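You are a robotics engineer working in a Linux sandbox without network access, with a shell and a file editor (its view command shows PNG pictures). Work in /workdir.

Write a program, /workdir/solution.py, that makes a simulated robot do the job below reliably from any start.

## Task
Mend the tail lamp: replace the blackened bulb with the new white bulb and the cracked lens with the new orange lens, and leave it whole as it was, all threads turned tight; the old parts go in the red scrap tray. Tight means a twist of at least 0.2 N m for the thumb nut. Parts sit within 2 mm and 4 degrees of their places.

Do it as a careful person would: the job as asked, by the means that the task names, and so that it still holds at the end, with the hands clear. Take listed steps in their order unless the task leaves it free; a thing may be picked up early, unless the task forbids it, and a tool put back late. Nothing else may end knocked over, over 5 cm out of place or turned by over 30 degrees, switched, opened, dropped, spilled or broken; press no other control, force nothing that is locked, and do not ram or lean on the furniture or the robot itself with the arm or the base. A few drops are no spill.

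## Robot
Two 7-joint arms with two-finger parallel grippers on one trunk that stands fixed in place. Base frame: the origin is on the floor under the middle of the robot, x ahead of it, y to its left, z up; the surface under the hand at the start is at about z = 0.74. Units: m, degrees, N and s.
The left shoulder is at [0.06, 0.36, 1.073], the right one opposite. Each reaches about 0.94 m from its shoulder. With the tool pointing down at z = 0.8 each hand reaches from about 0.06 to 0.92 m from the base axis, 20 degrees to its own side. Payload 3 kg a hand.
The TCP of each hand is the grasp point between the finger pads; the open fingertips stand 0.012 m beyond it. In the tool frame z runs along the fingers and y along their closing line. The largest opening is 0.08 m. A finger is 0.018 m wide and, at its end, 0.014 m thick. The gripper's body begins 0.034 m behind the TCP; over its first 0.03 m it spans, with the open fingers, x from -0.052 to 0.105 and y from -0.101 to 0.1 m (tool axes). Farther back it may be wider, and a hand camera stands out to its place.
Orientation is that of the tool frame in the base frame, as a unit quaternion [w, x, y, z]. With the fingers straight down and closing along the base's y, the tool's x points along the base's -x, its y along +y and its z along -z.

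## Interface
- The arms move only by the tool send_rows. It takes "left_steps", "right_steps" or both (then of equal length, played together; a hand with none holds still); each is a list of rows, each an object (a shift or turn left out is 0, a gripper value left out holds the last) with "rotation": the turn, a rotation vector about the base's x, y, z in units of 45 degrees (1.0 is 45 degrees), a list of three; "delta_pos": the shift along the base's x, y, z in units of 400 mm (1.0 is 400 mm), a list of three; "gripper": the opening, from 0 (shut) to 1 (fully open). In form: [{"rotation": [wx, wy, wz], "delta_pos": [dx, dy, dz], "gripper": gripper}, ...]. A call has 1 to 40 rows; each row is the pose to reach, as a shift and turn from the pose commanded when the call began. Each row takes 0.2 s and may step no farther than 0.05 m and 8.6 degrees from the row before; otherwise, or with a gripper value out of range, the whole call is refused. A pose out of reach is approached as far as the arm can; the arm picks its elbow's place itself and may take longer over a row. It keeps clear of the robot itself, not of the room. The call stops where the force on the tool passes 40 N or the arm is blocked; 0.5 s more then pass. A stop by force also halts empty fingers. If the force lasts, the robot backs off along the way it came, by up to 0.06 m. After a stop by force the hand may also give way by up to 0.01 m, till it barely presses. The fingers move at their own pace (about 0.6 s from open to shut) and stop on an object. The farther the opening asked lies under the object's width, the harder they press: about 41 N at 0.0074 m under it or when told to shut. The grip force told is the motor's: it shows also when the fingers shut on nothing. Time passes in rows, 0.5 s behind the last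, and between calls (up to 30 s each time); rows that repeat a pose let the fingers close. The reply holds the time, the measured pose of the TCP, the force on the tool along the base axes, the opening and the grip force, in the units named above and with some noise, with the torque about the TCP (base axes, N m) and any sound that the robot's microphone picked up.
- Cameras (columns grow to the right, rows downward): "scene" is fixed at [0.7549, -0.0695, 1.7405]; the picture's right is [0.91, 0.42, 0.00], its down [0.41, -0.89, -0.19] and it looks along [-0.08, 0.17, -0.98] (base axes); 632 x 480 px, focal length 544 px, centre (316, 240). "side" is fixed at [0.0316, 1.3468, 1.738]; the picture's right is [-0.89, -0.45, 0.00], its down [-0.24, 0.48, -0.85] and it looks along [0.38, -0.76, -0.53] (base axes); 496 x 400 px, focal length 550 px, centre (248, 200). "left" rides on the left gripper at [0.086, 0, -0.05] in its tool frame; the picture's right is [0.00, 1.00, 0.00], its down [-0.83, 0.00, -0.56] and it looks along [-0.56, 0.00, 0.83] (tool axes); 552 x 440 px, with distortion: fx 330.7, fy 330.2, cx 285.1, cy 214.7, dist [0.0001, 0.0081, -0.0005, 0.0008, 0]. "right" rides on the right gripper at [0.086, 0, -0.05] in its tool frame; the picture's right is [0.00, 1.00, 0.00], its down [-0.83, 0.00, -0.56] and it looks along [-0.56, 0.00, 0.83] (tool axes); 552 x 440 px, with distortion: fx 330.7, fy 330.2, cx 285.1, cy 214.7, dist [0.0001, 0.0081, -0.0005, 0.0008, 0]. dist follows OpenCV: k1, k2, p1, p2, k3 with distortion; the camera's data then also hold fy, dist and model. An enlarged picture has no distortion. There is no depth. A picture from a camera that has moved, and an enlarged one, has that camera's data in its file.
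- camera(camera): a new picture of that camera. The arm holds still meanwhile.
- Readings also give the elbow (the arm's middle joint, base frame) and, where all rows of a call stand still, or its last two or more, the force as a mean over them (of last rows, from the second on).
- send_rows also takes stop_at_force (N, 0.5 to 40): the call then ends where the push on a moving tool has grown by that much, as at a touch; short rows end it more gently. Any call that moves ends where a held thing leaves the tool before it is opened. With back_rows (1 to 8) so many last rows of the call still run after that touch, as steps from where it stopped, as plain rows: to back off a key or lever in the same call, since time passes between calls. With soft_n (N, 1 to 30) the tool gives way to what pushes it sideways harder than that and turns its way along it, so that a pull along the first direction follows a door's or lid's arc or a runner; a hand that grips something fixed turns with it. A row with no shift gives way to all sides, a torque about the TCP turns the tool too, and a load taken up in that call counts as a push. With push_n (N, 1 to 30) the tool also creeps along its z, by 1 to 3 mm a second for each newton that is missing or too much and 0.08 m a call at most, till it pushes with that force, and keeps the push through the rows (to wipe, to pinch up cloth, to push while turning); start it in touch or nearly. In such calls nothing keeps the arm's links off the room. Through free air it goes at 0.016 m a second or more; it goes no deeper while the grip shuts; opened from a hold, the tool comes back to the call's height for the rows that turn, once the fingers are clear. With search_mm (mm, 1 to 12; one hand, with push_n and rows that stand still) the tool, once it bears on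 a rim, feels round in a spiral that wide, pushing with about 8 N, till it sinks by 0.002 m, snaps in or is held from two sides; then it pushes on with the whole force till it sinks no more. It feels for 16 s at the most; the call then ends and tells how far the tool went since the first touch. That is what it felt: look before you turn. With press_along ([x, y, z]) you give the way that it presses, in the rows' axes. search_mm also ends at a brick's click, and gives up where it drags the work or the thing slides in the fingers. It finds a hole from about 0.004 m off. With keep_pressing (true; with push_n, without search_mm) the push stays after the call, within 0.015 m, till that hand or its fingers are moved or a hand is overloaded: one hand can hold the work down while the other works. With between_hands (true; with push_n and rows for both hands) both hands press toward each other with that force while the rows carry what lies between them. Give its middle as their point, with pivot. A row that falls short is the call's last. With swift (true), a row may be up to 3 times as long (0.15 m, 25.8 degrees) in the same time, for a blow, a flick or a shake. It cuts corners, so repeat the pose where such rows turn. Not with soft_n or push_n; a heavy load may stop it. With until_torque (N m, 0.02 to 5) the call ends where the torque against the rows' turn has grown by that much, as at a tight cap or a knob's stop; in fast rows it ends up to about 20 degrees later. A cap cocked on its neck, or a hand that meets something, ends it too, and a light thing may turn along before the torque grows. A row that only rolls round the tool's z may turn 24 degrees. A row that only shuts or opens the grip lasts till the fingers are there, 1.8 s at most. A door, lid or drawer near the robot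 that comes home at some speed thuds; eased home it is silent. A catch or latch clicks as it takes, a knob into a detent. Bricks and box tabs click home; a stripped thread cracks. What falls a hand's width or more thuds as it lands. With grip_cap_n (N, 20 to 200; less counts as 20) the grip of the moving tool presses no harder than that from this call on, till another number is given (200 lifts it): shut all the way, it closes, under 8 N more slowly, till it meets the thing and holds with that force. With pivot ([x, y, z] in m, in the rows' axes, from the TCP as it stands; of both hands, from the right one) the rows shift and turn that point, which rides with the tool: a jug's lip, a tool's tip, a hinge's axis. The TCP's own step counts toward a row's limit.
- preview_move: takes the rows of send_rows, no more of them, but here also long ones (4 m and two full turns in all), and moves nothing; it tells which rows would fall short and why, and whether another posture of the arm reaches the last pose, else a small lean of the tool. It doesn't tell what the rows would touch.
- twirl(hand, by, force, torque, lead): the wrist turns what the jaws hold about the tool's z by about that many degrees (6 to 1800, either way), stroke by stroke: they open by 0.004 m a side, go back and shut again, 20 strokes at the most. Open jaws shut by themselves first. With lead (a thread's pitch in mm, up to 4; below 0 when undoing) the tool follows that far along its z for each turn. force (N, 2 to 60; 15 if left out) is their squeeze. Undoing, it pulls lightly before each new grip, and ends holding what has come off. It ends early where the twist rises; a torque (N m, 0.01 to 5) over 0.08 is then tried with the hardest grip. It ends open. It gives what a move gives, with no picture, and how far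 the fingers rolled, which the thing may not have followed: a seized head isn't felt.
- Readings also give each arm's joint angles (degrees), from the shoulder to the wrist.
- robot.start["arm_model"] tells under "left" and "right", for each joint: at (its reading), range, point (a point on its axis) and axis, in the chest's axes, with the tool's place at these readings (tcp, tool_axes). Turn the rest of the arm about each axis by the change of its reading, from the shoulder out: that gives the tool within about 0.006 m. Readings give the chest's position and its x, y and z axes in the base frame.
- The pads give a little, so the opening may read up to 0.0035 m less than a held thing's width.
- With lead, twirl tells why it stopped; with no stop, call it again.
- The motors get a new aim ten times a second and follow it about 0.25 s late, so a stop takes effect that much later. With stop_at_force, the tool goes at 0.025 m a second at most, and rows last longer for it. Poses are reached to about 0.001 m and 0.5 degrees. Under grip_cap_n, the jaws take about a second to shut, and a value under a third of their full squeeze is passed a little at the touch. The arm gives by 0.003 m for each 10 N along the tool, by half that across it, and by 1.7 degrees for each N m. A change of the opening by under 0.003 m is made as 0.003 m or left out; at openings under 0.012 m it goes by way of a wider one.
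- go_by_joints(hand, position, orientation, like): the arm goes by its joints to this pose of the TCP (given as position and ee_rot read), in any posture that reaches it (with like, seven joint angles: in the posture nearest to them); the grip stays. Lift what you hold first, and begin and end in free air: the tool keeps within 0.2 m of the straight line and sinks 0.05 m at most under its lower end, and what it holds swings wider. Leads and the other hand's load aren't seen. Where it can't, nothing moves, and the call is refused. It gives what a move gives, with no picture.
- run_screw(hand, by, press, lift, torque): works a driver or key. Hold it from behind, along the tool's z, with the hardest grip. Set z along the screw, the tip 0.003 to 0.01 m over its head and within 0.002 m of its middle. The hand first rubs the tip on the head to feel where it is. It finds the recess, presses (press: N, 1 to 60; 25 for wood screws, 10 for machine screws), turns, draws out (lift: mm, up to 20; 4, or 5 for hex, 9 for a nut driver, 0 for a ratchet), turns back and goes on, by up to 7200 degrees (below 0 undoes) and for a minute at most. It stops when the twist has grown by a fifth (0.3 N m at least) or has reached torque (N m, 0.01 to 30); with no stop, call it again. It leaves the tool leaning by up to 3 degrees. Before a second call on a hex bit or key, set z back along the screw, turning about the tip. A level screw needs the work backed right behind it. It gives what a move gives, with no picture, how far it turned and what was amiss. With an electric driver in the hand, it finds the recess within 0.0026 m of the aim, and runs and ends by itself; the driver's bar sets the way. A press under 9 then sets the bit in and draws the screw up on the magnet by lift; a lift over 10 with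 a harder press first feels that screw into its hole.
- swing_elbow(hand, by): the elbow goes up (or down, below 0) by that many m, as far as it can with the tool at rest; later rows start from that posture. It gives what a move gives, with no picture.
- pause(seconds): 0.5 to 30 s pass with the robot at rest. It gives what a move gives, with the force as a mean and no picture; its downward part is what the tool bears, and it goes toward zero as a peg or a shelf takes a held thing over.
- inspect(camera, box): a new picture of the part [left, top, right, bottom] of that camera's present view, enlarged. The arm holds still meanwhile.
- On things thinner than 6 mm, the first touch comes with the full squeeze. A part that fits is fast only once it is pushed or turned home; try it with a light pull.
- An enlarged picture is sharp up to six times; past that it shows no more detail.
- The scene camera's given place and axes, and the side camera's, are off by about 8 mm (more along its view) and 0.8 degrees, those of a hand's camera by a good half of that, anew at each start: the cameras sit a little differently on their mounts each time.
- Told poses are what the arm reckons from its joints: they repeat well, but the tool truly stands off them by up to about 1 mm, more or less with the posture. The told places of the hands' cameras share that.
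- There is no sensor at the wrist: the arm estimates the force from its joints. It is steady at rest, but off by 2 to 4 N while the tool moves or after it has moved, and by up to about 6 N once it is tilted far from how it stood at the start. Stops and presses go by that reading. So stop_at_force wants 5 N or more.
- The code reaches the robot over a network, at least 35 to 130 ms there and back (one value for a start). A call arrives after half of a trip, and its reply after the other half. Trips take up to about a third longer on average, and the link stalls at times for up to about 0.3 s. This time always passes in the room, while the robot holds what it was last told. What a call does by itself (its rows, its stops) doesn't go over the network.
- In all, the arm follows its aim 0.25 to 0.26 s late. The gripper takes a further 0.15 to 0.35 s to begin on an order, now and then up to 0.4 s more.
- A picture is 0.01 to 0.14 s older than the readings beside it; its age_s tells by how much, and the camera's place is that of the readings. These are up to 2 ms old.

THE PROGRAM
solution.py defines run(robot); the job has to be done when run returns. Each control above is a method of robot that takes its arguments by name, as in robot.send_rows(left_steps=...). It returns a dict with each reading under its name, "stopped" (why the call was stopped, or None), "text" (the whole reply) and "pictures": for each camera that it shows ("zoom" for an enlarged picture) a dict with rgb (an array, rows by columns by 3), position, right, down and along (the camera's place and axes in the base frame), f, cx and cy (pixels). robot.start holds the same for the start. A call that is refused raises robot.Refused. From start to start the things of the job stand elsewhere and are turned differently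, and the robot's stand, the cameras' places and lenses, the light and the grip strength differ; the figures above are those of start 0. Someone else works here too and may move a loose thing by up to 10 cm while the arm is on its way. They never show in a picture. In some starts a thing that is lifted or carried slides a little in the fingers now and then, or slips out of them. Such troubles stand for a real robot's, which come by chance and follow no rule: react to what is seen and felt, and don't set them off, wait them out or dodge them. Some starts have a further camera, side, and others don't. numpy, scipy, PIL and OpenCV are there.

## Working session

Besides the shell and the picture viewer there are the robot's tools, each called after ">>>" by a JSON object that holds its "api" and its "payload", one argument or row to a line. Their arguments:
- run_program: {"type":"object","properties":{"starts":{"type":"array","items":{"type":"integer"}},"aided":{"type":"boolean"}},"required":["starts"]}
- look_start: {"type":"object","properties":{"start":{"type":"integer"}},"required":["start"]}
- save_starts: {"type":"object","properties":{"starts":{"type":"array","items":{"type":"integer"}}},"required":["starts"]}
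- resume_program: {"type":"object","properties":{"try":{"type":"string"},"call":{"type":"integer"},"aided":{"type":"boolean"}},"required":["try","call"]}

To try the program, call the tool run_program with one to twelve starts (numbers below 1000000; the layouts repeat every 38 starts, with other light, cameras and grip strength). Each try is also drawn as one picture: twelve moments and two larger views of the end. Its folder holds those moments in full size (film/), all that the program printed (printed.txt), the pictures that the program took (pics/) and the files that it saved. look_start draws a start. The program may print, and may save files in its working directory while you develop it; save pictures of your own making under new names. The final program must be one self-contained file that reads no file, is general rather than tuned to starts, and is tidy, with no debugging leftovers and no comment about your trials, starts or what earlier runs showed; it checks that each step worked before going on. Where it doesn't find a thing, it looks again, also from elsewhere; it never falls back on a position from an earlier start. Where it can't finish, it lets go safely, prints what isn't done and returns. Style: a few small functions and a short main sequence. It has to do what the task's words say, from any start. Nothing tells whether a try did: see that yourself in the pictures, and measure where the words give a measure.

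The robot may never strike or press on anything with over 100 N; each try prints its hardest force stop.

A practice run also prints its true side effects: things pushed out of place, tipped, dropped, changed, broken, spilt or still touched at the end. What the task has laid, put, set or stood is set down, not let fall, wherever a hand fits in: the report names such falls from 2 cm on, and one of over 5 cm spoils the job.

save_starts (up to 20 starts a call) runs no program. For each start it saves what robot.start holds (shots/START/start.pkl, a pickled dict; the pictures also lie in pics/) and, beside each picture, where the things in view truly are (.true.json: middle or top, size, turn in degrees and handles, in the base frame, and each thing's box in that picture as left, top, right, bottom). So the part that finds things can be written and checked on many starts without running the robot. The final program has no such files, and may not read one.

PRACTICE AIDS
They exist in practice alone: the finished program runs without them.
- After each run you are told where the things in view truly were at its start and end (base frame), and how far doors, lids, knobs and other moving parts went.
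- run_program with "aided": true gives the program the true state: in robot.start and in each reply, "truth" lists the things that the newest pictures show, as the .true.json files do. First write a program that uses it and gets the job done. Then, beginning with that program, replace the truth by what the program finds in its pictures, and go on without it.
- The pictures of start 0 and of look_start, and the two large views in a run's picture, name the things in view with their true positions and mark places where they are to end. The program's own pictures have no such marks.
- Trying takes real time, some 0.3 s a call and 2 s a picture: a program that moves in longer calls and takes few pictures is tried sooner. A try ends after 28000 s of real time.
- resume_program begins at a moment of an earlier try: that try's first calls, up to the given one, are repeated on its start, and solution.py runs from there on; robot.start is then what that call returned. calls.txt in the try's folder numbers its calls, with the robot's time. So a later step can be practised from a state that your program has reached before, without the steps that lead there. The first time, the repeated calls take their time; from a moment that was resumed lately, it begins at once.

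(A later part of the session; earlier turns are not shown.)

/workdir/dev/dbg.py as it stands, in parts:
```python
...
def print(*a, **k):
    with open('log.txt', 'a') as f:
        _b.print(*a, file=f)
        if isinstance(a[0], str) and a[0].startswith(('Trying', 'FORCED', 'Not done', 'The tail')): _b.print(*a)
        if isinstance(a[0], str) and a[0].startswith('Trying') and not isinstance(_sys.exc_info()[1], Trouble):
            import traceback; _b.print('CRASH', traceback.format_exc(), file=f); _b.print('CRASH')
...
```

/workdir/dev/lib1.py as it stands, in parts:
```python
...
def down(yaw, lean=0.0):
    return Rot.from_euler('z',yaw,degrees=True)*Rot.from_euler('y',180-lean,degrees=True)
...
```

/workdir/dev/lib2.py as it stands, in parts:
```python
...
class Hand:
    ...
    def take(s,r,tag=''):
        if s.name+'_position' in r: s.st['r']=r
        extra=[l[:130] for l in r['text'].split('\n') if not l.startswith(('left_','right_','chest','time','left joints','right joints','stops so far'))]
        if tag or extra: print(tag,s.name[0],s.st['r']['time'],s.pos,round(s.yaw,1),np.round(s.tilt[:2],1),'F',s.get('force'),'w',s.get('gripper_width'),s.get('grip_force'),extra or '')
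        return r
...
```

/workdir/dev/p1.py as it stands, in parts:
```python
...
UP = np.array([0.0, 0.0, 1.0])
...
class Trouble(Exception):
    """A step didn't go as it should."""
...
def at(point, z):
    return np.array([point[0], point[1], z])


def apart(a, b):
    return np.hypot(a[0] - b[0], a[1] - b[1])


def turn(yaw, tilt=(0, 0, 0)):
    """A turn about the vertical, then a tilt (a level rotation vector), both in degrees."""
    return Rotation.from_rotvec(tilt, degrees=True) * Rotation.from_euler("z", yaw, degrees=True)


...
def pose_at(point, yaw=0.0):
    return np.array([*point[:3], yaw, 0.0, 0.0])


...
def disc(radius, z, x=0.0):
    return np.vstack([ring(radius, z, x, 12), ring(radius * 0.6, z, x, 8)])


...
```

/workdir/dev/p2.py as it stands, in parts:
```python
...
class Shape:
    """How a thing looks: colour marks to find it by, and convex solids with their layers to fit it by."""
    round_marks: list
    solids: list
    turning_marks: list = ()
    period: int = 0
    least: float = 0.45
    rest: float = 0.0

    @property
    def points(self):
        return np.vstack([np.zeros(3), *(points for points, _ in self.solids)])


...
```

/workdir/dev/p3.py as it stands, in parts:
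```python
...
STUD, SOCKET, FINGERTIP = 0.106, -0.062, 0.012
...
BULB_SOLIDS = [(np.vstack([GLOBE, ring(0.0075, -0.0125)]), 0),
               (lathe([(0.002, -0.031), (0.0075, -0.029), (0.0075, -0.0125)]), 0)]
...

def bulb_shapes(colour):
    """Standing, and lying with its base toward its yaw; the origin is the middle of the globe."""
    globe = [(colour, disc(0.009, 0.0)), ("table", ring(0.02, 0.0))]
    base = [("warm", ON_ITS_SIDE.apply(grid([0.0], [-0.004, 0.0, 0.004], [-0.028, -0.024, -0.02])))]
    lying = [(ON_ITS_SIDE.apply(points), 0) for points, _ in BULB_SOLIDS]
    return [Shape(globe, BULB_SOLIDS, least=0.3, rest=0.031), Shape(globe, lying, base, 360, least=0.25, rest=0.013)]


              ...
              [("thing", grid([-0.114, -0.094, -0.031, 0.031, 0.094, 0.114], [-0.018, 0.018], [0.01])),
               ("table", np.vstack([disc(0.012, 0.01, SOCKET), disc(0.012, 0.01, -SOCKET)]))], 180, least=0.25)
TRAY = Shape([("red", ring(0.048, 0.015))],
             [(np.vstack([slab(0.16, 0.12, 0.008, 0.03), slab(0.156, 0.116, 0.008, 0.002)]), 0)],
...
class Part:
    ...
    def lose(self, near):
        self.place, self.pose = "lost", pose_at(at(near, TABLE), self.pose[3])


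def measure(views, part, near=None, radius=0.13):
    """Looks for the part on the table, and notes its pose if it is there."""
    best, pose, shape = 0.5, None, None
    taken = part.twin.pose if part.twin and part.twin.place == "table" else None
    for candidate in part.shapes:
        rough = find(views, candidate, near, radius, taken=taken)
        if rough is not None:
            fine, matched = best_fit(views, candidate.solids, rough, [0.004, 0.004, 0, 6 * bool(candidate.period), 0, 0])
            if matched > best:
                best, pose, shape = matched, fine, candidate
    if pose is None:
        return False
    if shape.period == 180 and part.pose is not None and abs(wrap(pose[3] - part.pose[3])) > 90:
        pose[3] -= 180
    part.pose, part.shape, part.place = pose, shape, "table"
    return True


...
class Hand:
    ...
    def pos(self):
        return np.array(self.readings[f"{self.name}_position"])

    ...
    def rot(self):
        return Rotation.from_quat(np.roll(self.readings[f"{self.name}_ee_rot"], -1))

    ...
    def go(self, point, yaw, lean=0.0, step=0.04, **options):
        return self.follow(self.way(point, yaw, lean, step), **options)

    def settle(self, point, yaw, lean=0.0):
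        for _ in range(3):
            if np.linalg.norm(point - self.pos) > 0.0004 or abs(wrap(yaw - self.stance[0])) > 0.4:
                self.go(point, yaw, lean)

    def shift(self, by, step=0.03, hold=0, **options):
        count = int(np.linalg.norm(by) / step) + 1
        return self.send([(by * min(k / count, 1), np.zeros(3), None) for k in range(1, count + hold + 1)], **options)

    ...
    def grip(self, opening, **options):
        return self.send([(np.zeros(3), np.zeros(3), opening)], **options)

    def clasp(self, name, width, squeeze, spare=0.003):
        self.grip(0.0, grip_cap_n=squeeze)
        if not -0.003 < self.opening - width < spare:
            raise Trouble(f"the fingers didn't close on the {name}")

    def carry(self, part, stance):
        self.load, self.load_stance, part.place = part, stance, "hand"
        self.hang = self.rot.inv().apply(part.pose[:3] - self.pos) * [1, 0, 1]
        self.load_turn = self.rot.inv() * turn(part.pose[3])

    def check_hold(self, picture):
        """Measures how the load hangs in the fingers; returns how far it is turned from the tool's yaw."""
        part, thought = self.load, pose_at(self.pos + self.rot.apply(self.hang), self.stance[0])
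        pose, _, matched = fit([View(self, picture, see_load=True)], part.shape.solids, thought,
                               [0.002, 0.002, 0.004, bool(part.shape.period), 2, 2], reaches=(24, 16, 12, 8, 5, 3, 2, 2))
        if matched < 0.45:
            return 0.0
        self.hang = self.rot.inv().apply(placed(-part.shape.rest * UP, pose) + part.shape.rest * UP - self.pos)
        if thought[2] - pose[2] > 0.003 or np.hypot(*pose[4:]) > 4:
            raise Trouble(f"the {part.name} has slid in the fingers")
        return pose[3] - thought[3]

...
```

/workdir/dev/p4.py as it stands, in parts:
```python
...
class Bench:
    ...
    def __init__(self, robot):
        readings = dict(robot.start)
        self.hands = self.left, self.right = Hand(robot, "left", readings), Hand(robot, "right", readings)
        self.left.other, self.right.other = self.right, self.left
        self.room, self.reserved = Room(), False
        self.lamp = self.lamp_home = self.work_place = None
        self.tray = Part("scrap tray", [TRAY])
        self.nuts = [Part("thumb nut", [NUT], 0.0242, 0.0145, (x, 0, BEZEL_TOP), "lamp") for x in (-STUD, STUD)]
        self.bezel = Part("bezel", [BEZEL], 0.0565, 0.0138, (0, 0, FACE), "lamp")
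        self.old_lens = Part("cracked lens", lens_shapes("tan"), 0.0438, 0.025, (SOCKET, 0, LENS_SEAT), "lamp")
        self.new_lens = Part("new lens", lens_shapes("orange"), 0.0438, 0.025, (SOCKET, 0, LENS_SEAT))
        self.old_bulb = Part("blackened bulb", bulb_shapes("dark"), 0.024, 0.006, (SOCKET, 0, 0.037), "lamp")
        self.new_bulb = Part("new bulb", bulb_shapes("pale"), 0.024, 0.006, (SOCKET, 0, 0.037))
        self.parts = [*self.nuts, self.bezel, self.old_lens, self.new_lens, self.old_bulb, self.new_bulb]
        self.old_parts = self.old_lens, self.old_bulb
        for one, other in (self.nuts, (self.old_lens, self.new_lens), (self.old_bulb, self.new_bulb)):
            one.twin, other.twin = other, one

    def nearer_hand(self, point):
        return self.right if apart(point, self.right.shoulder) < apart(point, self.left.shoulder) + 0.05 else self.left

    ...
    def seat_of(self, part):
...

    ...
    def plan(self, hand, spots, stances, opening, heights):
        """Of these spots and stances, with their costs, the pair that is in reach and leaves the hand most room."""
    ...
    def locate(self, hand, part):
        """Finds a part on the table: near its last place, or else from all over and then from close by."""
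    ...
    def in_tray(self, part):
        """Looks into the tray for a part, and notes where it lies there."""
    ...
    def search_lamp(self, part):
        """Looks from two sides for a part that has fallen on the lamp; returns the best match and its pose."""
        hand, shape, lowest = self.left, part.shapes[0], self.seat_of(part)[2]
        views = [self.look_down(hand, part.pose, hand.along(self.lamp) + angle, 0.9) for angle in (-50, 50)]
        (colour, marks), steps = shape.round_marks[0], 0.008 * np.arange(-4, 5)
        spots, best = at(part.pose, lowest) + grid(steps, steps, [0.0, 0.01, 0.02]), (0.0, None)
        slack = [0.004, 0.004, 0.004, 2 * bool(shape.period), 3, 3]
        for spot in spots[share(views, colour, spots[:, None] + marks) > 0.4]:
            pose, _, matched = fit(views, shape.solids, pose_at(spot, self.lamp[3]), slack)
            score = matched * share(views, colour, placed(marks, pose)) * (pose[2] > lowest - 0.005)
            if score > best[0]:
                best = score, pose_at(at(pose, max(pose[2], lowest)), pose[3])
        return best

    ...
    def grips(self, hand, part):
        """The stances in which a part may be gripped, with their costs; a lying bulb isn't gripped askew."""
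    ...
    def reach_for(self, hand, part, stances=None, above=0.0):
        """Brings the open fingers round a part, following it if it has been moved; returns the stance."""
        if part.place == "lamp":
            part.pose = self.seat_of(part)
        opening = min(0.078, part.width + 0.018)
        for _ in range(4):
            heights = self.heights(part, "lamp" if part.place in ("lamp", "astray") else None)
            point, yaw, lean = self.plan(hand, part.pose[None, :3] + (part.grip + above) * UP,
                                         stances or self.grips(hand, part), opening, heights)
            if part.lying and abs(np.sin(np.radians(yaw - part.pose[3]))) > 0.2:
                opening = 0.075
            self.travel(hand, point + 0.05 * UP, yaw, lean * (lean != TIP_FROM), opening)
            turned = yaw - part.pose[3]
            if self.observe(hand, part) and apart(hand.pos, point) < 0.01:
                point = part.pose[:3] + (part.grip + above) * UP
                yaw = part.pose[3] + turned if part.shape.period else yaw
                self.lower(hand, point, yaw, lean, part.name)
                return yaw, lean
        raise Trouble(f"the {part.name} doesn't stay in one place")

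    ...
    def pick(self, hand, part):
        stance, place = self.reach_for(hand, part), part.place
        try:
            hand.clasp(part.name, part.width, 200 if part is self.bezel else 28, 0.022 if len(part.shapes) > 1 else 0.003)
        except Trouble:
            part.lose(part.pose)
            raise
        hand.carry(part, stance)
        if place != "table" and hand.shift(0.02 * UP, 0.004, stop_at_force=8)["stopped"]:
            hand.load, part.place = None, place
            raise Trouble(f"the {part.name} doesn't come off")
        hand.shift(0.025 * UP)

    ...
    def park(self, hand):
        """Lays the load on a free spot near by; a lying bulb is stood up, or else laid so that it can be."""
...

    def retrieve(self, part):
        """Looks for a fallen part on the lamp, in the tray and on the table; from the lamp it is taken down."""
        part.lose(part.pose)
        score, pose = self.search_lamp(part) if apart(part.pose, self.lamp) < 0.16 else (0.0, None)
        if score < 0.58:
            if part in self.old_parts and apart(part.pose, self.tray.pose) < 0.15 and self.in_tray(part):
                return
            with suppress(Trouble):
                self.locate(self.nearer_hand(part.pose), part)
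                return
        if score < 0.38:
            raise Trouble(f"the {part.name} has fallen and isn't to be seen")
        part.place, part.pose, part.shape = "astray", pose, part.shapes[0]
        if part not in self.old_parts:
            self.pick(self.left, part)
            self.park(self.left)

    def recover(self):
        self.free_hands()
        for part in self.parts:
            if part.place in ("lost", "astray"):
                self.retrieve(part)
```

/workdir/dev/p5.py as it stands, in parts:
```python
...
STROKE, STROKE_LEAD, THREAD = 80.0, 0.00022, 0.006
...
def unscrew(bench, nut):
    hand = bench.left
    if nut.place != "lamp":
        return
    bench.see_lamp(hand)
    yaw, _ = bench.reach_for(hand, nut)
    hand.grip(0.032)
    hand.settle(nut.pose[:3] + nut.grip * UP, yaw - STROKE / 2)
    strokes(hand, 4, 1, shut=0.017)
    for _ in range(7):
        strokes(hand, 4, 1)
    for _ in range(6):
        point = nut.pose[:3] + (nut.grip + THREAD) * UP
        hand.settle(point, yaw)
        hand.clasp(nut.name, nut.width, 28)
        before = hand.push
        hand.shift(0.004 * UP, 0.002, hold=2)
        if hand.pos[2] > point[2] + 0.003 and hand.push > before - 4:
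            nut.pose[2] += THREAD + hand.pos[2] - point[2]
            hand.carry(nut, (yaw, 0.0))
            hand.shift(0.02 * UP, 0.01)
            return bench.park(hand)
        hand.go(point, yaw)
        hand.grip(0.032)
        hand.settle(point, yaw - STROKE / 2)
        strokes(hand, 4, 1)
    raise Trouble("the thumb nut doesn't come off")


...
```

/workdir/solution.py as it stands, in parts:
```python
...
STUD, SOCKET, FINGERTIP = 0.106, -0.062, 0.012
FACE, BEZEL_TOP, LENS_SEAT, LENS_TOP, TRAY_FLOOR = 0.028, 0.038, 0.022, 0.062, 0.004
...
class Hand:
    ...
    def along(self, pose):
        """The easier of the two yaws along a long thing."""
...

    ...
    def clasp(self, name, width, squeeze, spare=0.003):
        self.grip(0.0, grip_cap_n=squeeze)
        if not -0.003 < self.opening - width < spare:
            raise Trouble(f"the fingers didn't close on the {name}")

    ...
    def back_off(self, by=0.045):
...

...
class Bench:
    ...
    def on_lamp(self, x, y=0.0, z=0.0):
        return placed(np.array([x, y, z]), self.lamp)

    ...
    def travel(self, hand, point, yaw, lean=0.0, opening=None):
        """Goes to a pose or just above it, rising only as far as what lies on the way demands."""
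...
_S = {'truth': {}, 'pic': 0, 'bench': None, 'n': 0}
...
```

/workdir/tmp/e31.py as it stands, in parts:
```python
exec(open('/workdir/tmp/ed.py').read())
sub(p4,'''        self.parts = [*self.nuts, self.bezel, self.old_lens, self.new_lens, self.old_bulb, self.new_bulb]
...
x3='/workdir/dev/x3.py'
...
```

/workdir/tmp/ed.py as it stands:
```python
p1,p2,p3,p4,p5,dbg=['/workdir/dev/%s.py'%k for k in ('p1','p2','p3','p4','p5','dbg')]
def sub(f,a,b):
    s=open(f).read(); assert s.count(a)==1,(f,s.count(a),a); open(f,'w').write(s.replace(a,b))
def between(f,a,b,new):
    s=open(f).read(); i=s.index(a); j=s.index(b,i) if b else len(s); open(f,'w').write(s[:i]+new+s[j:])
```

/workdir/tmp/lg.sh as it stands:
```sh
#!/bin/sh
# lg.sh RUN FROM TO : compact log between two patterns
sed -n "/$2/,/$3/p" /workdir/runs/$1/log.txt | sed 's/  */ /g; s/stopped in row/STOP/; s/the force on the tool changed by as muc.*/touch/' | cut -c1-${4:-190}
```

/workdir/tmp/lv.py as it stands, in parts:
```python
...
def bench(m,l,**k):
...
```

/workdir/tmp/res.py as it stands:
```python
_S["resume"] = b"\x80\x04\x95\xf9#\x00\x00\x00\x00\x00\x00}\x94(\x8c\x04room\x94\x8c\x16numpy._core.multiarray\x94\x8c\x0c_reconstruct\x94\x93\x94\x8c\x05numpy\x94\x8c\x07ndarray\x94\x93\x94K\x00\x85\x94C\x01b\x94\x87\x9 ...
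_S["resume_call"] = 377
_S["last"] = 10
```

```bash
cd /workdir && cat > tmp/e32.py <<'E'
exec(open('/workdir/tmp/ed.py').read())
sub(p2,'''    """How a thing looks: colour marks to find it by, and convex solids with their layers to fit it by."""''',
'''    """How a thing looks: colour marks to find it by, and convex solids with their layers to fit it by.

    Least and sure are the shares of the marks and of the outline that have to match."""''')
sub(p2,"    least: float = 0.45\n","    least: float = 0.45\n    sure: float = 0.55\n")
sub(p3,"def bulb_shapes(colour):","def bulb_shapes(colour, sure):")
sub(p3,"    return [Shape(globe, BULB_SOLIDS, least=0.3, rest=0.031), Shape(globe, lying, base, 360, least=0.25, rest=0.013)]",
"    return [Shape(globe, BULB_SOLIDS, least=0.3, sure=sure, rest=0.031),\n            Shape(globe, lying, base, 360, least=0.25, sure=sure, rest=0.013)]")
sub(p3,"disc(0.012, 0.01, -SOCKET)]))], 180, least=0.25)","disc(0.012, 0.01, -SOCKET)]))],\n              180, least=0.25, sure=0.75)")
sub(p3,"best, pose, shape = 0.5, None, None","best, pose, shape = 0.0, None, None")
sub(p3,"if matched > best:\n                best, pose, shape","if matched > max(best, candidate.sure):\n                best, pose, shape")
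sub(p4,'bulb_shapes("dark")','bulb_shapes("dark", 0.66)')
sub(p4,'bulb_shapes("pale")','bulb_shapes("pale", 0.52)')
between(p3,"    def carry(self","    def check_hold(",'''    def take(self, part, stance, squeeze=28, spare=0.003):
        try:
            self.clasp(part.name, part.width, squeeze, spare)
        except Trouble:
            part.lose(part.pose)
            raise
        self.load, self.load_stance, part.place = part, stance, "hand"
        self.hang = self.rot.inv().apply(part.pose[:3] - self.pos) * [1, 0, 1]
        self.load_turn = self.rot.inv() * turn(part.pose[3])

    def lifts_freely(self, *heights):
        """Goes up by stages; tells whether nothing held it back or hung on."""
        level, before = self.pos[2], self.push
        for height in heights:
            self.shift(height * UP, 0.004, hold=2)
            if self.pos[2] < level + 0.003 or self.push < before - 4:
                return False
        return True

''')
between(p4,'''        try:
            hand.clasp(part.name''','''        if place != "table" and''','''        hand.take(part, stance, 200 if part is self.bezel else 28, 0.022 if len(part.shapes) > 1 else 0.003)
''')
between(p5,'''    for _ in range(6):
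        point = nut.pose''','''        hand.go(point, yaw)
        hand.grip(0.032)''','''    nut.pose[2] += THREAD
    point = nut.pose[:3] + nut.grip * UP
    for _ in range(6):
        hand.settle(point, yaw)
        hand.take(nut, (yaw, 0.0))
        if hand.lifts_freely(0.004, 0.02):
            return bench.park(hand)
        nut.place, hand.load = "lamp", None
''')
between(p4,"    def retrieve(self","    def recover(self",'''    def retrieve(self, part):
        """Looks for a fallen part on the lamp, in the tray and on the table; from the lamp it is taken down."""
        part.lose(part.pose)
        score, pose = self.search_lamp(part) if apart(part.pose, self.lamp) < 0.16 else (0.0, None)
        if score < (0.62 if part is self.bezel else 0.45):
            if part in self.old_parts and apart(part.pose, self.tray.pose) < 0.15 and self.in_tray(part):
                return
            with suppress(Trouble):
                self.locate(self.nearer_hand(part.pose), part)
                return
        if score < 0.36:
            raise Trouble(f"the {part.name} has fallen and isn't to be seen")
        part.place, part.pose, part.shape = "astray", pose, part.shapes[0]
        if part in self.nuts and apart(pose, self.seat_of(part)) < 0.005:
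            part.place = "lamp"
        elif part not in self.old_parts:
            self.pick(self.left, part)
            self.park(self.left)

''')
sub(p4,"best = score, pose_at(at(pose, max(pose[2], lowest)), pose[3])","best = score, pose_at(at(pose, max(pose[2] - 0.025 * np.sin(np.radians(np.hypot(*pose[4:]))), lowest)), pose[3])")
sub(p4,'''                best = score, pose_at(at(pose, max(pose[2] - 0.025 * np.sin(np.radians(np.hypot(*pose[4:]))), lowest)), pose[3])''',
'''                dip = part.width / 2 * np.sin(np.radians(np.hypot(*pose[4:])))
                best = score, pose_at(at(pose, max(pose[2] - dip, lowest)), pose[3])''')
sub(p4,'''            point, yaw, lean = self.plan(hand, part.pose[None, :3] + (part.grip + above) * UP,
                                         stances or self.grips(hand, part), opening, heights)
            if part.lying and abs(np.sin(np.radians(yaw - part.pose[3]))) > 0.2:
                opening = 0.075
''','''            spots, choices = part.pose[None, :3] + (part.grip + above) * UP, stances or self.grips(hand, part)
            point, yaw, lean = self.plan(hand, spots, choices, opening, heights)
            if part.lying and abs(np.sin(np.radians(yaw - part.pose[3]))) > 0.6:
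                opening = 0.075
                point, yaw, lean = self.plan(hand, spots, choices, opening, heights)
''')
E
python3 tmp/e32.py && sed -n '/^def unscrew/,/^def take_off/p' dev/p5.py && sed -n '/    def pick/,/    def set_down/p' dev/p4.py && grep -n "carry" dev/p*.py dev/dbg.py; cat > res.sh <<'E'
#!/bin/sh
# res.sh RUN STEP [LAST] [DROP]
cd /workdir; f=$(ls runs/$1/state_$(printf %02d $2)_*.pkl | tail -1); n=$(basename $f .pkl | cut -d_ -f3)
python3 -c "
print('_S[\"resume\"] =',repr(open('$f','rb').read())); print('_S[\"resume_call\"] =',$n); print('_S[\"last\"] =',${3:-99}); print('_S[\"drop\"] =',${4:-None}); print('_S[\"dropped\"] = set()')" > tmp/res.py
./mk.sh dev/dbg.py dev/x3.py tmp/res.py; echo "resume $1 at call $n"
E
./res.sh 028_start3 10 10 0.04
```

```text
def unscrew(bench, nut):
    hand = bench.left
    if nut.place != "lamp":
        return
    bench.see_lamp(hand)
    yaw, _ = bench.reach_for(hand, nut)
    hand.grip(0.032)
    hand.settle(nut.pose[:3] + nut.grip * UP, yaw - STROKE / 2)
    strokes(hand, 4, 1, shut=0.017)
    for _ in range(7):
        strokes(hand, 4, 1)
    nut.pose[2] += THREAD
    point = nut.pose[:3] + nut.grip * UP
    for _ in range(6):
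        hand.settle(point, yaw)
        hand.take(nut, (yaw, 0.0))
        if hand.lifts_freely(0.004, 0.02):
            return bench.park(hand)
        nut.place, hand.load = "lamp", None
        hand.go(point, yaw)
        hand.grip(0.032)
        hand.settle(point, yaw - STROKE / 2)
        strokes(hand, 4, 1)
    raise Trouble("the thumb nut doesn't come off")


def take_off_bezel(bench):
    def pick(self, hand, part):
        stance, place = self.reach_for(hand, part), part.place
        hand.take(part, stance, 200 if part is self.bezel else 28, 0.022 if len(part.shapes) > 1 else 0.003)
        if place != "table" and hand.shift(0.02 * UP, 0.004, stop_at_force=8)["stopped"]:
            hand.load, part.place = None, place
            raise Trouble(f"the {part.name} doesn't come off")
        hand.shift(0.025 * UP)

    def set_down(self, hand, spots, stances, heights):
1502 solution.py
resume 028_start3 at call 449
```

>>> {"api": "resume_program", "payload": {
  "try": "028_start3",
  "call": 449,
  "aided": true
}}

```text
start 3: the program ran to its end; ended at 935 s after 64 calls; force stops 0; side effects: none; picture: runs/029_start3/film.png
truly, at the start (base frame, m): tail lamp body middle [0.631, 0.151, 0.766], turned -152.0 degrees; orange lens middle [0.744, 0.328, 0.76], turned 5.0 degrees; red lens middle [0.631, 0.151, 0.782], turned -152.0 degrees; white lens middle [0.576, 0.122, 0.782], turned -152.0 degrees; chrome bezel middle [0.631, 0.151, 0.773], turned -152.0 degrees; white bulb middle [0.534, 0.477, 0.751], turned -25.0 degrees; thumb nut middle [0.725, 0.2, 0.786], turned -152.0 degrees; thumb nut middle [0.537, 0.101, 0.786], turned -152.0 degrees; cracked lens middle [0.686, 0.179, 0.782], turned -152.0 degrees; red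 scrap tray inside top [0.62, -0.105, 0.744], turned -90.0 degrees; red scrap tray middle [0.62, -0.105, 0.755], turned -90.0 degrees; drilled block middle [0.64, 0.485, 0.749], turned -90.0 degrees; tail lamp leaflet middle [0.908, 0.175, 0.873], turned -84.0 degrees
truly, at the end (base frame, m): tail lamp body middle [0.566, 0.124, 0.766], turned -114.0 degrees; orange lens middle [0.591, 0.18, 0.782], turned -108.0 degrees; red lens middle [0.566, 0.124, 0.782], turned -114.0 degrees; white lens middle [0.54, 0.068, 0.782], turned -114.0 degrees; chrome bezel middle [0.567, 0.125, 0.773], turned -114.0 degrees; white bulb middle [0.592, 0.181, 0.768], turned 75.0 degrees; thumb nut middle [0.616, 0.326, 0.747], turned -162.0 degrees; thumb nut middle [0.435, -0.08, 0.747], turned -135.0 degrees; blackened bulb middle [0.614, -0.062, 0.766], turned -90.0 degrees; cracked lens middle [0.62, -0.121, 0.764], turned 2.0 degrees; red scrap tray inside top [0.62, -0.105, 0.744], turned -90.0 degrees; drilled block middle [0.64, 0.485, 0.749], turned -90.0 degrees
FORCED DROP bezel 0.042
Trying to put the bezel back: dropped on purpose
Not done: screw a thumb nut tight; screw a thumb nut tight; put the lamp back
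```

```bash
cd /workdir && tmp/lg.sh 029_start3 "FORCED" "clear_hands" 200 | grep -vE "settle|let_go|back_off" | head -30; sed -i 's/_S\["drop"\] = 0.04/_S["drop"] = 0.04/' tmp/res.py; ./res.sh 028_start4 10 10 0.04
```

```text
FORCED DROP bezel 0.042
 865.2 #466 l shift [0.5664 0.1246 0.8549] [-114.1 -0.3] F [-0.1, -1.6, -1.0] Tz -0.07 w 0.0618 j3 10 
Trying to put the bezel back: dropped on purpose
SEARCHED bezel (np.float64(0.7334293948126801), array([ 0.5659, 0.1252, 0.7682, -474.0933, 0. , 0. ])) seat [0.5659 0.1249 0.768 ] true [0.566, 0.124, 0.773] -114.0 0
 873.6 plan reach_for [0.5659 0.1252 0.782 ] -474.1 0.0
 887.2 #477 l go<lower [0.5658 0.1255 0.7844] [-114.3 -0.1] F [-1.9, -1.2, -0.7] Tz -0.07 w 0.0748 j3 9 
 889.6 #479 l grip<clasp<take [0.5661 0.1253 0.782 ] [-114.1 0.4] F [-1.2, -1.5, -0.6] Tz 0.08 w 0.0567 j3 10 
 891.4 #480 l shift<pick<retrieve [0.5657 0.1249 0.8019] [-114.1 0.4] F [-1.8, -0.9, -3.1] Tz -0.18 w 0.0567 j3 10 
 892.1 #481 l shift<pick<retrieve [0.5654 0.1253 0.8263] [-114.1 0.4] F [-0.5, 0.0, -3.7] Tz 0.02 w 0.0567 j3 12 
 892.1 plan set_down [0.495 0.3251 0.7538] -449.2 0.0
 897.2 #483 l go<set_down [0.4949 0.3251 0.7622] [-89.2 0.2] F [-1.5, -0.9, -2.1] Tz 0.01 w 0.0567 j3 3 
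 899.1 #484 l shift<touch_down<set_down [0.4954 0.3255 0.7538] [-89.2 0.2] F [-1.4, -0.9, -1.8] Tz -0.02 w 0.0567 j3 3 STOP 7 (left hand): touch
 903.4 #488 fit track lamp [0.5656 0.1248 0.74 ] [-474.3 0. 0. ] m 0.87 moved [-0.4 -0.1 0. ] ('ERR', [-0.4, 0.8], 0.766, -114.0, 0) 
 903.4 plan reach_for [0.4954 0.3253 0.7538] -449.2 0.0
 905.7 #490 fit measure bezel [0.4946 0.3256 0.74 ] [90.6 0. 0. ] m 0.95 moved [0.2 0.3 0. ] ('ERR', [-1.4, 0.6], 0.745, -89.0, 0) 
 910.6 #494 l go<lower [0.4939 0.3259 0.7563] [-89.1 0.1] F [-0.2, -0.4, -1.3] Tz 0.15 w 0.0748 j3 3 
 913.0 #496 l grip<clasp<take [0.4949 0.3253 0.7533] [-89.5 -0. ] F [-1.9, 0.4, -0.6] Tz 0.11 w 0.0567 j3 3 
 913.8 #497 l shift<pick<fetch [0.4942 0.3257 0.7779] [-89.4 0.1] F [-1.7, -0.6, -2.7] Tz -0.06 w 0.0567 j3 5 
 915.9 held bezel true offset [0.1 0.2 8.4] hang [ 0.3 -0. 13.3] yaw -114.0 -114 tilt 0
 915.9 #499 fit check_hold bezel [0.4918 0.157 0.8175] [-114.2 0.4 -0.1] m 0.94 moved [-1.2 -0.3 0.4] ('ERR', [-1.2, 0.0], 0.822, -114.0, 0) 
 915.9 #499 fit track lamp [0.5649 0.1242 0.74 ] [-474.1 0. 0. ] m 0.72 moved [-0.7 -0.7 0. ] ('ERR', [-1.1, 0.2], 0.766, -114.0, 0) 
 920.9 #504 l go<offer [0.5664 0.1243 0.8099] [-114.7 -0.1] F [-1.5, -1.4, -1.4] Tz -0.12 w 0.0567 j3 13 
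 925.7 #506 l shift<touch_down<offer [0.567 0.1253 0.7817] [-114.3 -0.1] F [-1.5, -1.1, -2.9] Tz -0.01 w 0.0567 j3 11 STOP 17 (left hand): touch
===== 927.6 #508 screw_on ['thumb nut']
===== 927.6 #508 clear_hands []
1502 solution.py
resume 028_start4 at call 482
```

```bash
cd /workdir && grep -A2 "FORCED DROP bezel 0.04" runs/028_start3/log.txt runs/028_start4/log.txt | cut -c1-120 | tail -8; cat > tmp/lose.py <<'E'
_fb = fit_bezel
def fit_bezel(bench):
    if not _S.get('lost once'):
        _S['lost once'] = 1; bench.bezel.lose(bench.lamp); raise Trouble('pretend')
    _fb(bench)
E
./res.sh 028_start3 10 10; cat tmp/lose.py >> solution.py
```

```text
--
runs/028_start4/log.txt:FORCED DROP bezel 0.045
runs/028_start4/log.txt- 392.0 #152 l shift<pick<take_off_bezel [0.5349 0.0872 0.8265] [-81.1   0.1] F [0.3, -0.6, -0.1]
runs/028_start4/log.txt- 393.0 #153 l shift<shift [0.5348 0.0875 0.8571] [-81.1   0.1] F [0.3, -1.1, -1.3] Tz -0.26 w 0.
--
runs/028_start4/log.txt:FORCED DROP bezel 0.043
runs/028_start4/log.txt- 901.0 #498 l shift [0.5357 0.0878 0.855 ] [-81.9   0.1] F [-0.7, -0.4, -0.1] Tz -0.17 w 0.0616 
runs/028_start4/log.txt-Trying to put the bezel back: dropped on purpose
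1502 solution.py
resume 028_start3 at call 449
```

```bash
cd /workdir && grep -A1 "FORCED DROP bezel 0.044" runs/028_start3/log.txt | cut -c1-120 | tail -2; sed -n '463,470p' runs/028_start3/calls.txt | cut -c1-150
```

```text
FORCED DROP bezel 0.044
 864.0 #465 l shift [0.5665 0.1254 0.855 ] [-114.4   -0.1] F [-2.2, 0.4, -0.9] Tz -0.05 w 0.0618 j3 11  
463 861.5 s send_rows
464 863.0 s send_rows
465 864.0 s send_rows
466 864.7 s send_rows
467 865.7 s send_rows
468 866.6 s send_rows
469 868.6 s send_rows
470 868.7 s camera
```

>>> {"api": "resume_program", "payload": {
  "try": "028_start3",
  "call": 465,
  "aided": true
}}

```text
start 3: the program ran to its end; ended at 1016 s after 86 calls; force stops 0; side effects: none; picture: runs/030_start3/film.png
truly, at the start (base frame, m): tail lamp body middle [0.631, 0.151, 0.766], turned -152.0 degrees; orange lens middle [0.744, 0.328, 0.76], turned 5.0 degrees; red lens middle [0.631, 0.151, 0.782], turned -152.0 degrees; white lens middle [0.576, 0.122, 0.782], turned -152.0 degrees; chrome bezel middle [0.631, 0.151, 0.773], turned -152.0 degrees; white bulb middle [0.534, 0.477, 0.751], turned -25.0 degrees; thumb nut middle [0.725, 0.2, 0.786], turned -152.0 degrees; thumb nut middle [0.537, 0.101, 0.786], turned -152.0 degrees; cracked lens middle [0.686, 0.179, 0.782], turned -152.0 degrees; red scrap tray inside top [0.62, -0.105, 0.744], turned -90.0 degrees; red scrap tray middle [0.62, -0.105, 0.755], turned -90.0 degrees; drilled block middle [0.64, 0.485, 0.749], turned -90.0 degrees; tail lamp leaflet middle [0.908, 0.175, 0.873], turned -84.0 degrees
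truly, at the end (base frame, m): tail lamp body middle [0.572, 0.121, 0.766], turned -114.0 degrees; orange lens middle [0.598, 0.178, 0.782], turned -103.0 degrees; red lens middle [0.572, 0.121, 0.782], turned -112.0 degrees; white lens middle [0.547, 0.064, 0.782], turned -112.0 degrees; chrome bezel middle [0.571, 0.121, 0.773], turned -114.0 degrees; thumb nut middle [0.616, 0.326, 0.747], turned -162.0 degrees; thumb nut middle [0.435, -0.08, 0.747], turned -135.0 degrees; blackened bulb middle [0.614, -0.062, 0.766], turned -90.0 degrees; cracked lens middle [0.62, -0.121, 0.764], turned 2.0 degrees; red scrap tray inside top [0.62, -0.105, 0.744], turned -90.0 degrees; drilled block middle [0.64, 0.485, 0.749], turned -90.0 degrees
Trying to put the bezel back: pretend
Trying to put the bezel back: the fingers didn't close on the bezel
Trying to put the bezel back: the fingers didn't close on the bezel
Trying to put the bezel back: the fingers didn't close on the bezel
Not done: screw a thumb nut tight; screw a thumb nut tight; put the lamp back
```

```bash
cd /workdir && tmp/lg.sh 030_start3 "pretend" "clear_hands" 200 | grep -vE "settle|let_go|back_off|fit measure" | head -30; ls runs/030_start3/pics | head -30
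```

```text
Trying to put the bezel back: pretend
SEARCHED bezel (np.float64(0.9774011299435028), array([ 0.5655, 0.1249, 0.7783, -473.5703, 0. , 0. ])) seat [0.566 0.1245 0.768 ] true [0.565, 0.125, 0.793] -113.0 20
 873.5 plan reach_for [0.5655 0.1249 0.7921] -473.6 0.0
 887.9 #462 l go<lower [0.5654 0.1247 0.7934] [-113.7 0.3] F [-1.4, -1.6, 0.1] Tz -0.05 w 0.0748 j3 10 
 890.3 #464 l grip<clasp<take [0.5651 0.1254 0.7918] [-113.8 -0.4] F [-2.7, -0.9, 0.3] Tz -0.07 w 0.0518 j3 10 
Trying to put the bezel back: the fingers didn't close on the bezel
SEARCHED bezel (np.float64(0.9688826025459689), array([ 0.5676, 0.1236, 0.7765, -474.0327, 0. , 0. ])) seat [0.566 0.1245 0.768 ] true [0.567, 0.124, 0.792] -114.0 22
 898.8 plan reach_for [0.5676 0.1236 0.7903] -474.0 0.0
 911.2 #473 l go<lower [0.5668 0.123 0.7918] [-114.2 -0.1] F [-2.1, -0.6, -0.6] Tz 0.08 w 0.0745 j3 12 
 917.5 #475 l grip<clasp<take [0.5677 0.1241 0.7904] [-113.9 0.2] F [-3.0, 1.3, 0.2] Tz -0.08 w 0.0516 j3 12 
Trying to put the bezel back: the fingers didn't close on the bezel
SEARCHED bezel (np.float64(0.9703389830508474), array([ 0.5701, 0.1223, 0.7769, -474.0215, 0. , 0. ])) seat [0.566 0.1245 0.768 ] true [0.569, 0.123, 0.791] -114.0 21
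 925.9 plan reach_for [0.5701 0.1223 0.7907] -474.0 0.0
 940.1 #487 l go<lower [0.5701 0.1216 0.7922] [-114.1 -0. ] F [-1.2, -1.1, -0.5] Tz -0.07 w 0.074 j3 16 
 946.4 #489 l grip<clasp<take [0.5691 0.1228 0.7904] [-114. 0.] F [-4.8, 0.0, 0.2] Tz 0.03 w 0.0513 j3 16 
Trying to put the bezel back: the fingers didn't close on the bezel
SEARCHED bezel (np.float64(0.82328190743338), array([ 0.5712, 0.1219, 0.7777, -473.9222, 0. , 0. ])) seat [0.566 0.1245 0.768 ] true [0.571, 0.122, 0.791] -114.0 21
 954.8 plan reach_for [0.5712 0.1219 0.7915] -473.9 0.0
 969.1 #501 l go<lower [0.5719 0.1216 0.7927] [-114.2 0.2] F [-2.1, -1.1, 0.2] Tz 0.0 w 0.074 j3 18 
 971.5 #503 l grip<clasp<take [0.5711 0.1222 0.7923] [-113.6 -0.3] F [-1.6, -1.1, -0.1] Tz -0.06 w 0.0562 j3 17 
 973.2 #504 l shift<pick<retrieve [0.5712 0.1224 0.8122] [-113.6 -0.2] F [-0.7, -0.1, -3.1] Tz -0.14 w 0.0562 j3 18 
 974.0 #505 l shift<pick<retrieve [0.571 0.1228 0.8368] [-113.6 -0.2] F [-2.0, 0.6, -3.9] Tz -0.07 w 0.0562 j3 20 
 974.0 plan set_down [0.495 0.3254 0.7546] -449.2 0.0
 978.7 #507 l go<set_down [0.4951 0.3257 0.7624] [-89.2 0.2] F [-1.3, -2.1, -2.2] Tz -0.06 w 0.0562 j3 8 
 980.6 #508 l shift<touch_down<set_down [0.495 0.3253 0.7556] [-89. -0.] F [-2.2, -2.2, -1.7] Tz -0.02 w 0.0562 j3 7 STOP 7 (left hand): touch
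 985.1 #512 fit track lamp [0.5713 0.122 0.74 ] [-473.8 0. 0. ] m 0.85 moved [ 5.3 -2.5 0. ] ('ERR', [-0.7, 1.0], 0.766, -114.0, 0) 
 985.1 plan reach_for [0.495 0.3249 0.7538] -449.2 0.0
 992.3 #518 l go<lower [0.4954 0.3259 0.7559] [-89.1 0. ] F [-2.2, -0.1, -0.3] Tz -0.03 w 0.074 j3 7 
 994.7 #520 l grip<clasp<take [0.4956 0.3264 0.7544] [-89.1 -0. ] F [-1.9, 0.2, -0.1] Tz 0.0 w 0.0567 j3 7 
 995.5 #521 l shift<pick<fetch [0.4956 0.3262 0.7789] [-89. 0.1] F [-1.2, -0.3, -2.3] Tz -0.18 w 0.0567 j3 10 
520_left.json
520_left.png
522_left.json
522_left.png
535_left.json
535_left.png
537_left.json
537_left.png
546_left.json
546_left.png
548_left.json
548_left.png
561_left.json
561_left.png
563_left.json
563_left.png
579_left.json
579_left.png
582_left.json
582_left.png
591_left.json
591_left.png
```

```bash
cd /workdir && cat > tmp/e33.py <<'E'
exec(open('/workdir/tmp/ed.py').read())
sub(p3,"if not -0.003 < self.opening - width < spare:","if not 0.88 * width < self.opening < width + spare:")
E
python3 tmp/e33.py; ./res.sh 028_start3 10 10; cat tmp/lose.py >> solution.py
```

```text
1502 solution.py
resume 028_start3 at call 449
```

>>> {"api": "resume_program", "payload": {
  "try": "028_start3",
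  "call": 465,
  "aided": true
}}

```text
start 3: the program ran to its end; ended at 1006 s after 65 calls; force stops 0; side effects: lamp lens red is still touched; lamp bezel is still touched; picture: runs/031_start3/film.png
truly, at the start (base frame, m): tail lamp body middle [0.631, 0.151, 0.766], turned -152.0 degrees; orange lens middle [0.744, 0.328, 0.76], turned 5.0 degrees; red lens middle [0.631, 0.151, 0.782], turned -152.0 degrees; white lens middle [0.576, 0.122, 0.782], turned -152.0 degrees; chrome bezel middle [0.631, 0.151, 0.773], turned -152.0 degrees; white bulb middle [0.534, 0.477, 0.751], turned -25.0 degrees; thumb nut middle [0.725, 0.2, 0.786], turned -152.0 degrees; thumb nut middle [0.537, 0.101, 0.786], turned -152.0 degrees; cracked lens middle [0.686, 0.179, 0.782], turned -152.0 degrees; red scrap tray inside top [0.62, -0.105, 0.744], turned -90.0 degrees; red scrap tray middle [0.62, -0.105, 0.755], turned -90.0 degrees; drilled block middle [0.64, 0.485, 0.749], turned -90.0 degrees; tail lamp leaflet middle [0.908, 0.175, 0.873], turned -84.0 degrees
truly, at the end (base frame, m): tail lamp body middle [0.568, 0.123, 0.766], turned -114.0 degrees; orange lens middle [0.594, 0.18, 0.782], turned -111.0 degrees; red lens middle [0.723, 0.612, 0.761], turned -33.0 degrees; white lens middle [0.542, 0.067, 0.782], turned -113.0 degrees; chrome bezel middle [0.722, 0.611, 0.774], turned -35.0 degrees; white bulb middle [0.568, 0.123, 0.768], turned -114.0 degrees; thumb nut middle [0.616, 0.326, 0.747], turned -162.0 degrees; thumb nut middle [0.435, -0.08, 0.747], turned -135.0 degrees; blackened bulb middle [0.614, -0.062, 0.766], turned -90.0 degrees; cracked lens middle [0.62, -0.121, 0.764], turned 2.0 degrees; red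 scrap tray inside top [0.62, -0.105, 0.744], turned -90.0 degrees; drilled block middle [0.64, 0.485, 0.749], turned -90.0 degrees
Trying to put the bezel back: pretend
Trying to put the bezel back: something is in the way of the bezel
Trying to put the bezel back: something is in the way of the bezel
Trying to put the bezel back: something is in the way of the bezel
Trying to put the bezel back: something is in the way of the bezel
Trying to put the bezel back: something is in the way of the bezel
Trying to put the bezel back: something is in the way of the bezel
Trying to clear the hands: something is in the way of the bezel
Trying to clear the hands: something is in the way of the bezel
Trying to clear the hands: something is in the way of the bezel
Trying to clear the hands: something is in the way of the bezel
Trying to clear the hands: something is in the way of the bezel
Trying to clear the hands: something is in the way of the bezel
Trying to clear the hands: something is in the way of the bezel
Not done: put the bezel back; screw a thumb nut tight; screw a thumb nut tight; put the lamp back
```

```bash
cd /workdir && cat > tmp/e34.py <<'E'
exec(open('/workdir/tmp/ed.py').read())
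sub(p3,"if not 0.88 * width < self.opening < width + spare:","if not -0.003 < self.opening - width < spare:")
sub(p4,'''                dip = part.width / 2 * np.sin(np.radians(np.hypot(*pose[4:])))
                best = score, pose_at(at(pose, max(pose[2] - dip, lowest)), pose[3])''','''                best = score, np.r_[at(pose, max(pose[2], lowest)), pose[3:]]''')
between(p4,"    def retrieve(self","    def recover(self",'''    def level_bezel(self):
        """Pushes a bezel that hangs askew on the lenses level, with both fingertips between two of them."""
        hand, yaw = self.left, self.left.along(self.lamp)
        self.travel(hand, self.on_lamp(-SOCKET / 2, 0, 0.1), yaw, opening=0.03)
        hand.go(self.on_lamp(-SOCKET / 2, 0, BEZEL_TOP + FINGERTIP), yaw, step=0.003, stop_at_force=8)
        hand.back_off()

    def retrieve(self, part):
        """Looks for a fallen part on the lamp, in the tray and on the table; from the lamp it is taken down."""
        part.lose(part.pose)
        score, pose = self.search_lamp(part) if apart(part.pose, self.lamp) < 0.16 else (0.0, None)
        doubtful = score < (0.62 if part is self.bezel else 0.45)
        if doubtful:
            if part in self.old_parts and apart(part.pose, self.tray.pose) < 0.15 and self.in_tray(part):
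                return
            with suppress(Trouble):
                self.locate(self.nearer_hand(part.pose), part)
                return
        if score < 0.36:
            raise Trouble(f"the {part.name} has fallen and isn't to be seen")
        if part is self.bezel and (doubtful or np.hypot(*pose[4:]) > 6):
            self.level_bezel()
            raise Trouble("the bezel hung askew on the lamp")
        part.place, part.pose, part.shape = "astray", pose_at(pose, pose[3]), part.shapes[0]
        if part in self.nuts and apart(pose, self.seat_of(part)) < 0.005:
            part.place = "lamp"
        elif part not in self.old_parts:
            self.pick(self.left, part)
            self.park(self.left)

''')
E
python3 tmp/e34.py; ./res.sh 028_start3 10 10; cat tmp/lose.py >> solution.py
```

```text
1512 solution.py
resume 028_start3 at call 449
```

>>> {"api": "resume_program", "payload": {
  "try": "028_start3",
  "call": 465,
  "aided": true
}}

```text
start 3: the program ran to its end; ended at 1004 s after 67 calls; force stops 0; side effects: none; picture: runs/032_start3/film.png
truly, at the start (base frame, m): tail lamp body middle [0.631, 0.151, 0.766], turned -152.0 degrees; orange lens middle [0.744, 0.328, 0.76], turned 5.0 degrees; red lens middle [0.631, 0.151, 0.782], turned -152.0 degrees; white lens middle [0.576, 0.122, 0.782], turned -152.0 degrees; chrome bezel middle [0.631, 0.151, 0.773], turned -152.0 degrees; white bulb middle [0.534, 0.477, 0.751], turned -25.0 degrees; thumb nut middle [0.725, 0.2, 0.786], turned -152.0 degrees; thumb nut middle [0.537, 0.101, 0.786], turned -152.0 degrees; cracked lens middle [0.686, 0.179, 0.782], turned -152.0 degrees; red scrap tray inside top [0.62, -0.105, 0.744], turned -90.0 degrees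; red scrap tray middle [0.62, -0.105, 0.755], turned -90.0 degrees; drilled block middle [0.64, 0.485, 0.749], turned -90.0 degrees; tail lamp leaflet middle [0.908, 0.175, 0.873], turned -84.0 degrees
truly, at the end (base frame, m): tail lamp body middle [0.567, 0.124, 0.766], turned -114.0 degrees; orange lens middle [0.593, 0.18, 0.782], turned -106.0 degrees; red lens middle [0.568, 0.124, 0.782], turned -115.0 degrees; white lens middle [0.542, 0.067, 0.782], turned -113.0 degrees; chrome bezel middle [0.566, 0.124, 0.791], turned -114.0 degrees; thumb nut middle [0.616, 0.326, 0.747], turned -162.0 degrees; thumb nut middle [0.435, -0.08, 0.747], turned -135.0 degrees; blackened bulb middle [0.614, -0.062, 0.766], turned -90.0 degrees; cracked lens middle [0.62, -0.121, 0.764], turned 2.0 degrees; red scrap tray inside top [0.62, -0.105, 0.744], turned -90.0 degrees; drilled block middle [0.64, 0.485, 0.749], turned -90.0 degrees
Trying to put the bezel back: pretend
Trying to put the bezel back: the bezel hung askew on the lamp
Trying to put the bezel back: the bezel hung askew on the lamp
Trying to put the bezel back: the bezel hung askew on the lamp
Trying to put the bezel back: the bezel hung askew on the lamp
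Trying to put the bezel back: the bezel hung askew on the lamp
Trying to put the bezel back: the bezel hung askew on the lamp
Not done: put the bezel back; screw a thumb nut tight; screw a thumb nut tight; put the lamp back
```

```bash
cd /workdir && tmp/lg.sh 032_start3 "pretend" "clear_hands" 200 | grep -vE "settle|let_go|back_off|fit measure" | head -12; python3 - <<'E'
import cv2,glob,numpy as np
g=sorted(glob.glob('/workdir/runs/032_start3/pics/*_left.png'),key=lambda f:int(f.split('/')[-1].split('_')[0]))
g=[x for x in g if '/000' not in x]
cv2.imwrite('/workdir/tmp/m.png',np.vstack([np.hstack([cv2.imread(x) for x in g[:2]]),np.hstack([cv2.imread(x) for x in g[2:4]])]))
E
```

```text
Trying to put the bezel back: pretend
SEARCHED bezel (np.float64(0.9788135593220338), array([ 0.5656, 0.1249, 0.7878, -473.601 , -6.4114, -18.3388])) seat [0.566 0.1245 0.768 ] true [0.565, 0.125, 0.793] -113.0 20
 886.1 #459 l go<level_bezel [0.5548 0.0964 0.8174] [-114.4 -0.1] F [-2.6, -0.2, 2.2] Tz -0.01 w 0.0302 j3 11 STOP 11 (left hand): touch
Trying to put the bezel back: the bezel hung askew on the lamp
SEARCHED bezel (np.float64(0.9579242636746143), array([ 0.5659, 0.1253, 0.7876, -473.6257, -5.3045, -16.4981])) seat [0.566 0.1245 0.768 ] true [0.565, 0.125, 0.793] -114.0 18
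 907.6 #469 l go<level_bezel [0.5541 0.0958 0.8173] [-114.4 -0.1] F [-2.3, -1.1, 2.6] Tz -0.03 w 0.0297 j3 13 STOP 11 (left hand): touch
Trying to put the bezel back: the bezel hung askew on the lamp
SEARCHED bezel (np.float64(0.976056338028169), array([ 0.5656, 0.1249, 0.7877, -473.6431, -5.3086, -16.4188])) seat [0.566 0.1245 0.768 ] true [0.565, 0.125, 0.793] -114.0 18
 929.0 #479 l go<level_bezel [0.554 0.0954 0.8167] [-114.1 -0.3] F [-2.9, -0.4, 2.3] Tz 0.04 w 0.03 j3 15 STOP 12 (left hand): touch
Trying to put the bezel back: the bezel hung askew on the lamp
SEARCHED bezel (np.float64(0.9647390691114246), array([ 0.567 , 0.1247, 0.7855, -474.159 , -7.2024, -16.0104])) seat [0.566 0.1245 0.768 ] true [0.566, 0.125, 0.791] -114.0 18
 949.7 #489 l go<level_bezel [0.553 0.0957 0.8163] [-114.5 -0.1] F [-2.4, -1.4, 0.0] Tz -0.19 w 0.03 j3 18 STOP 11 (left hand): touch
```

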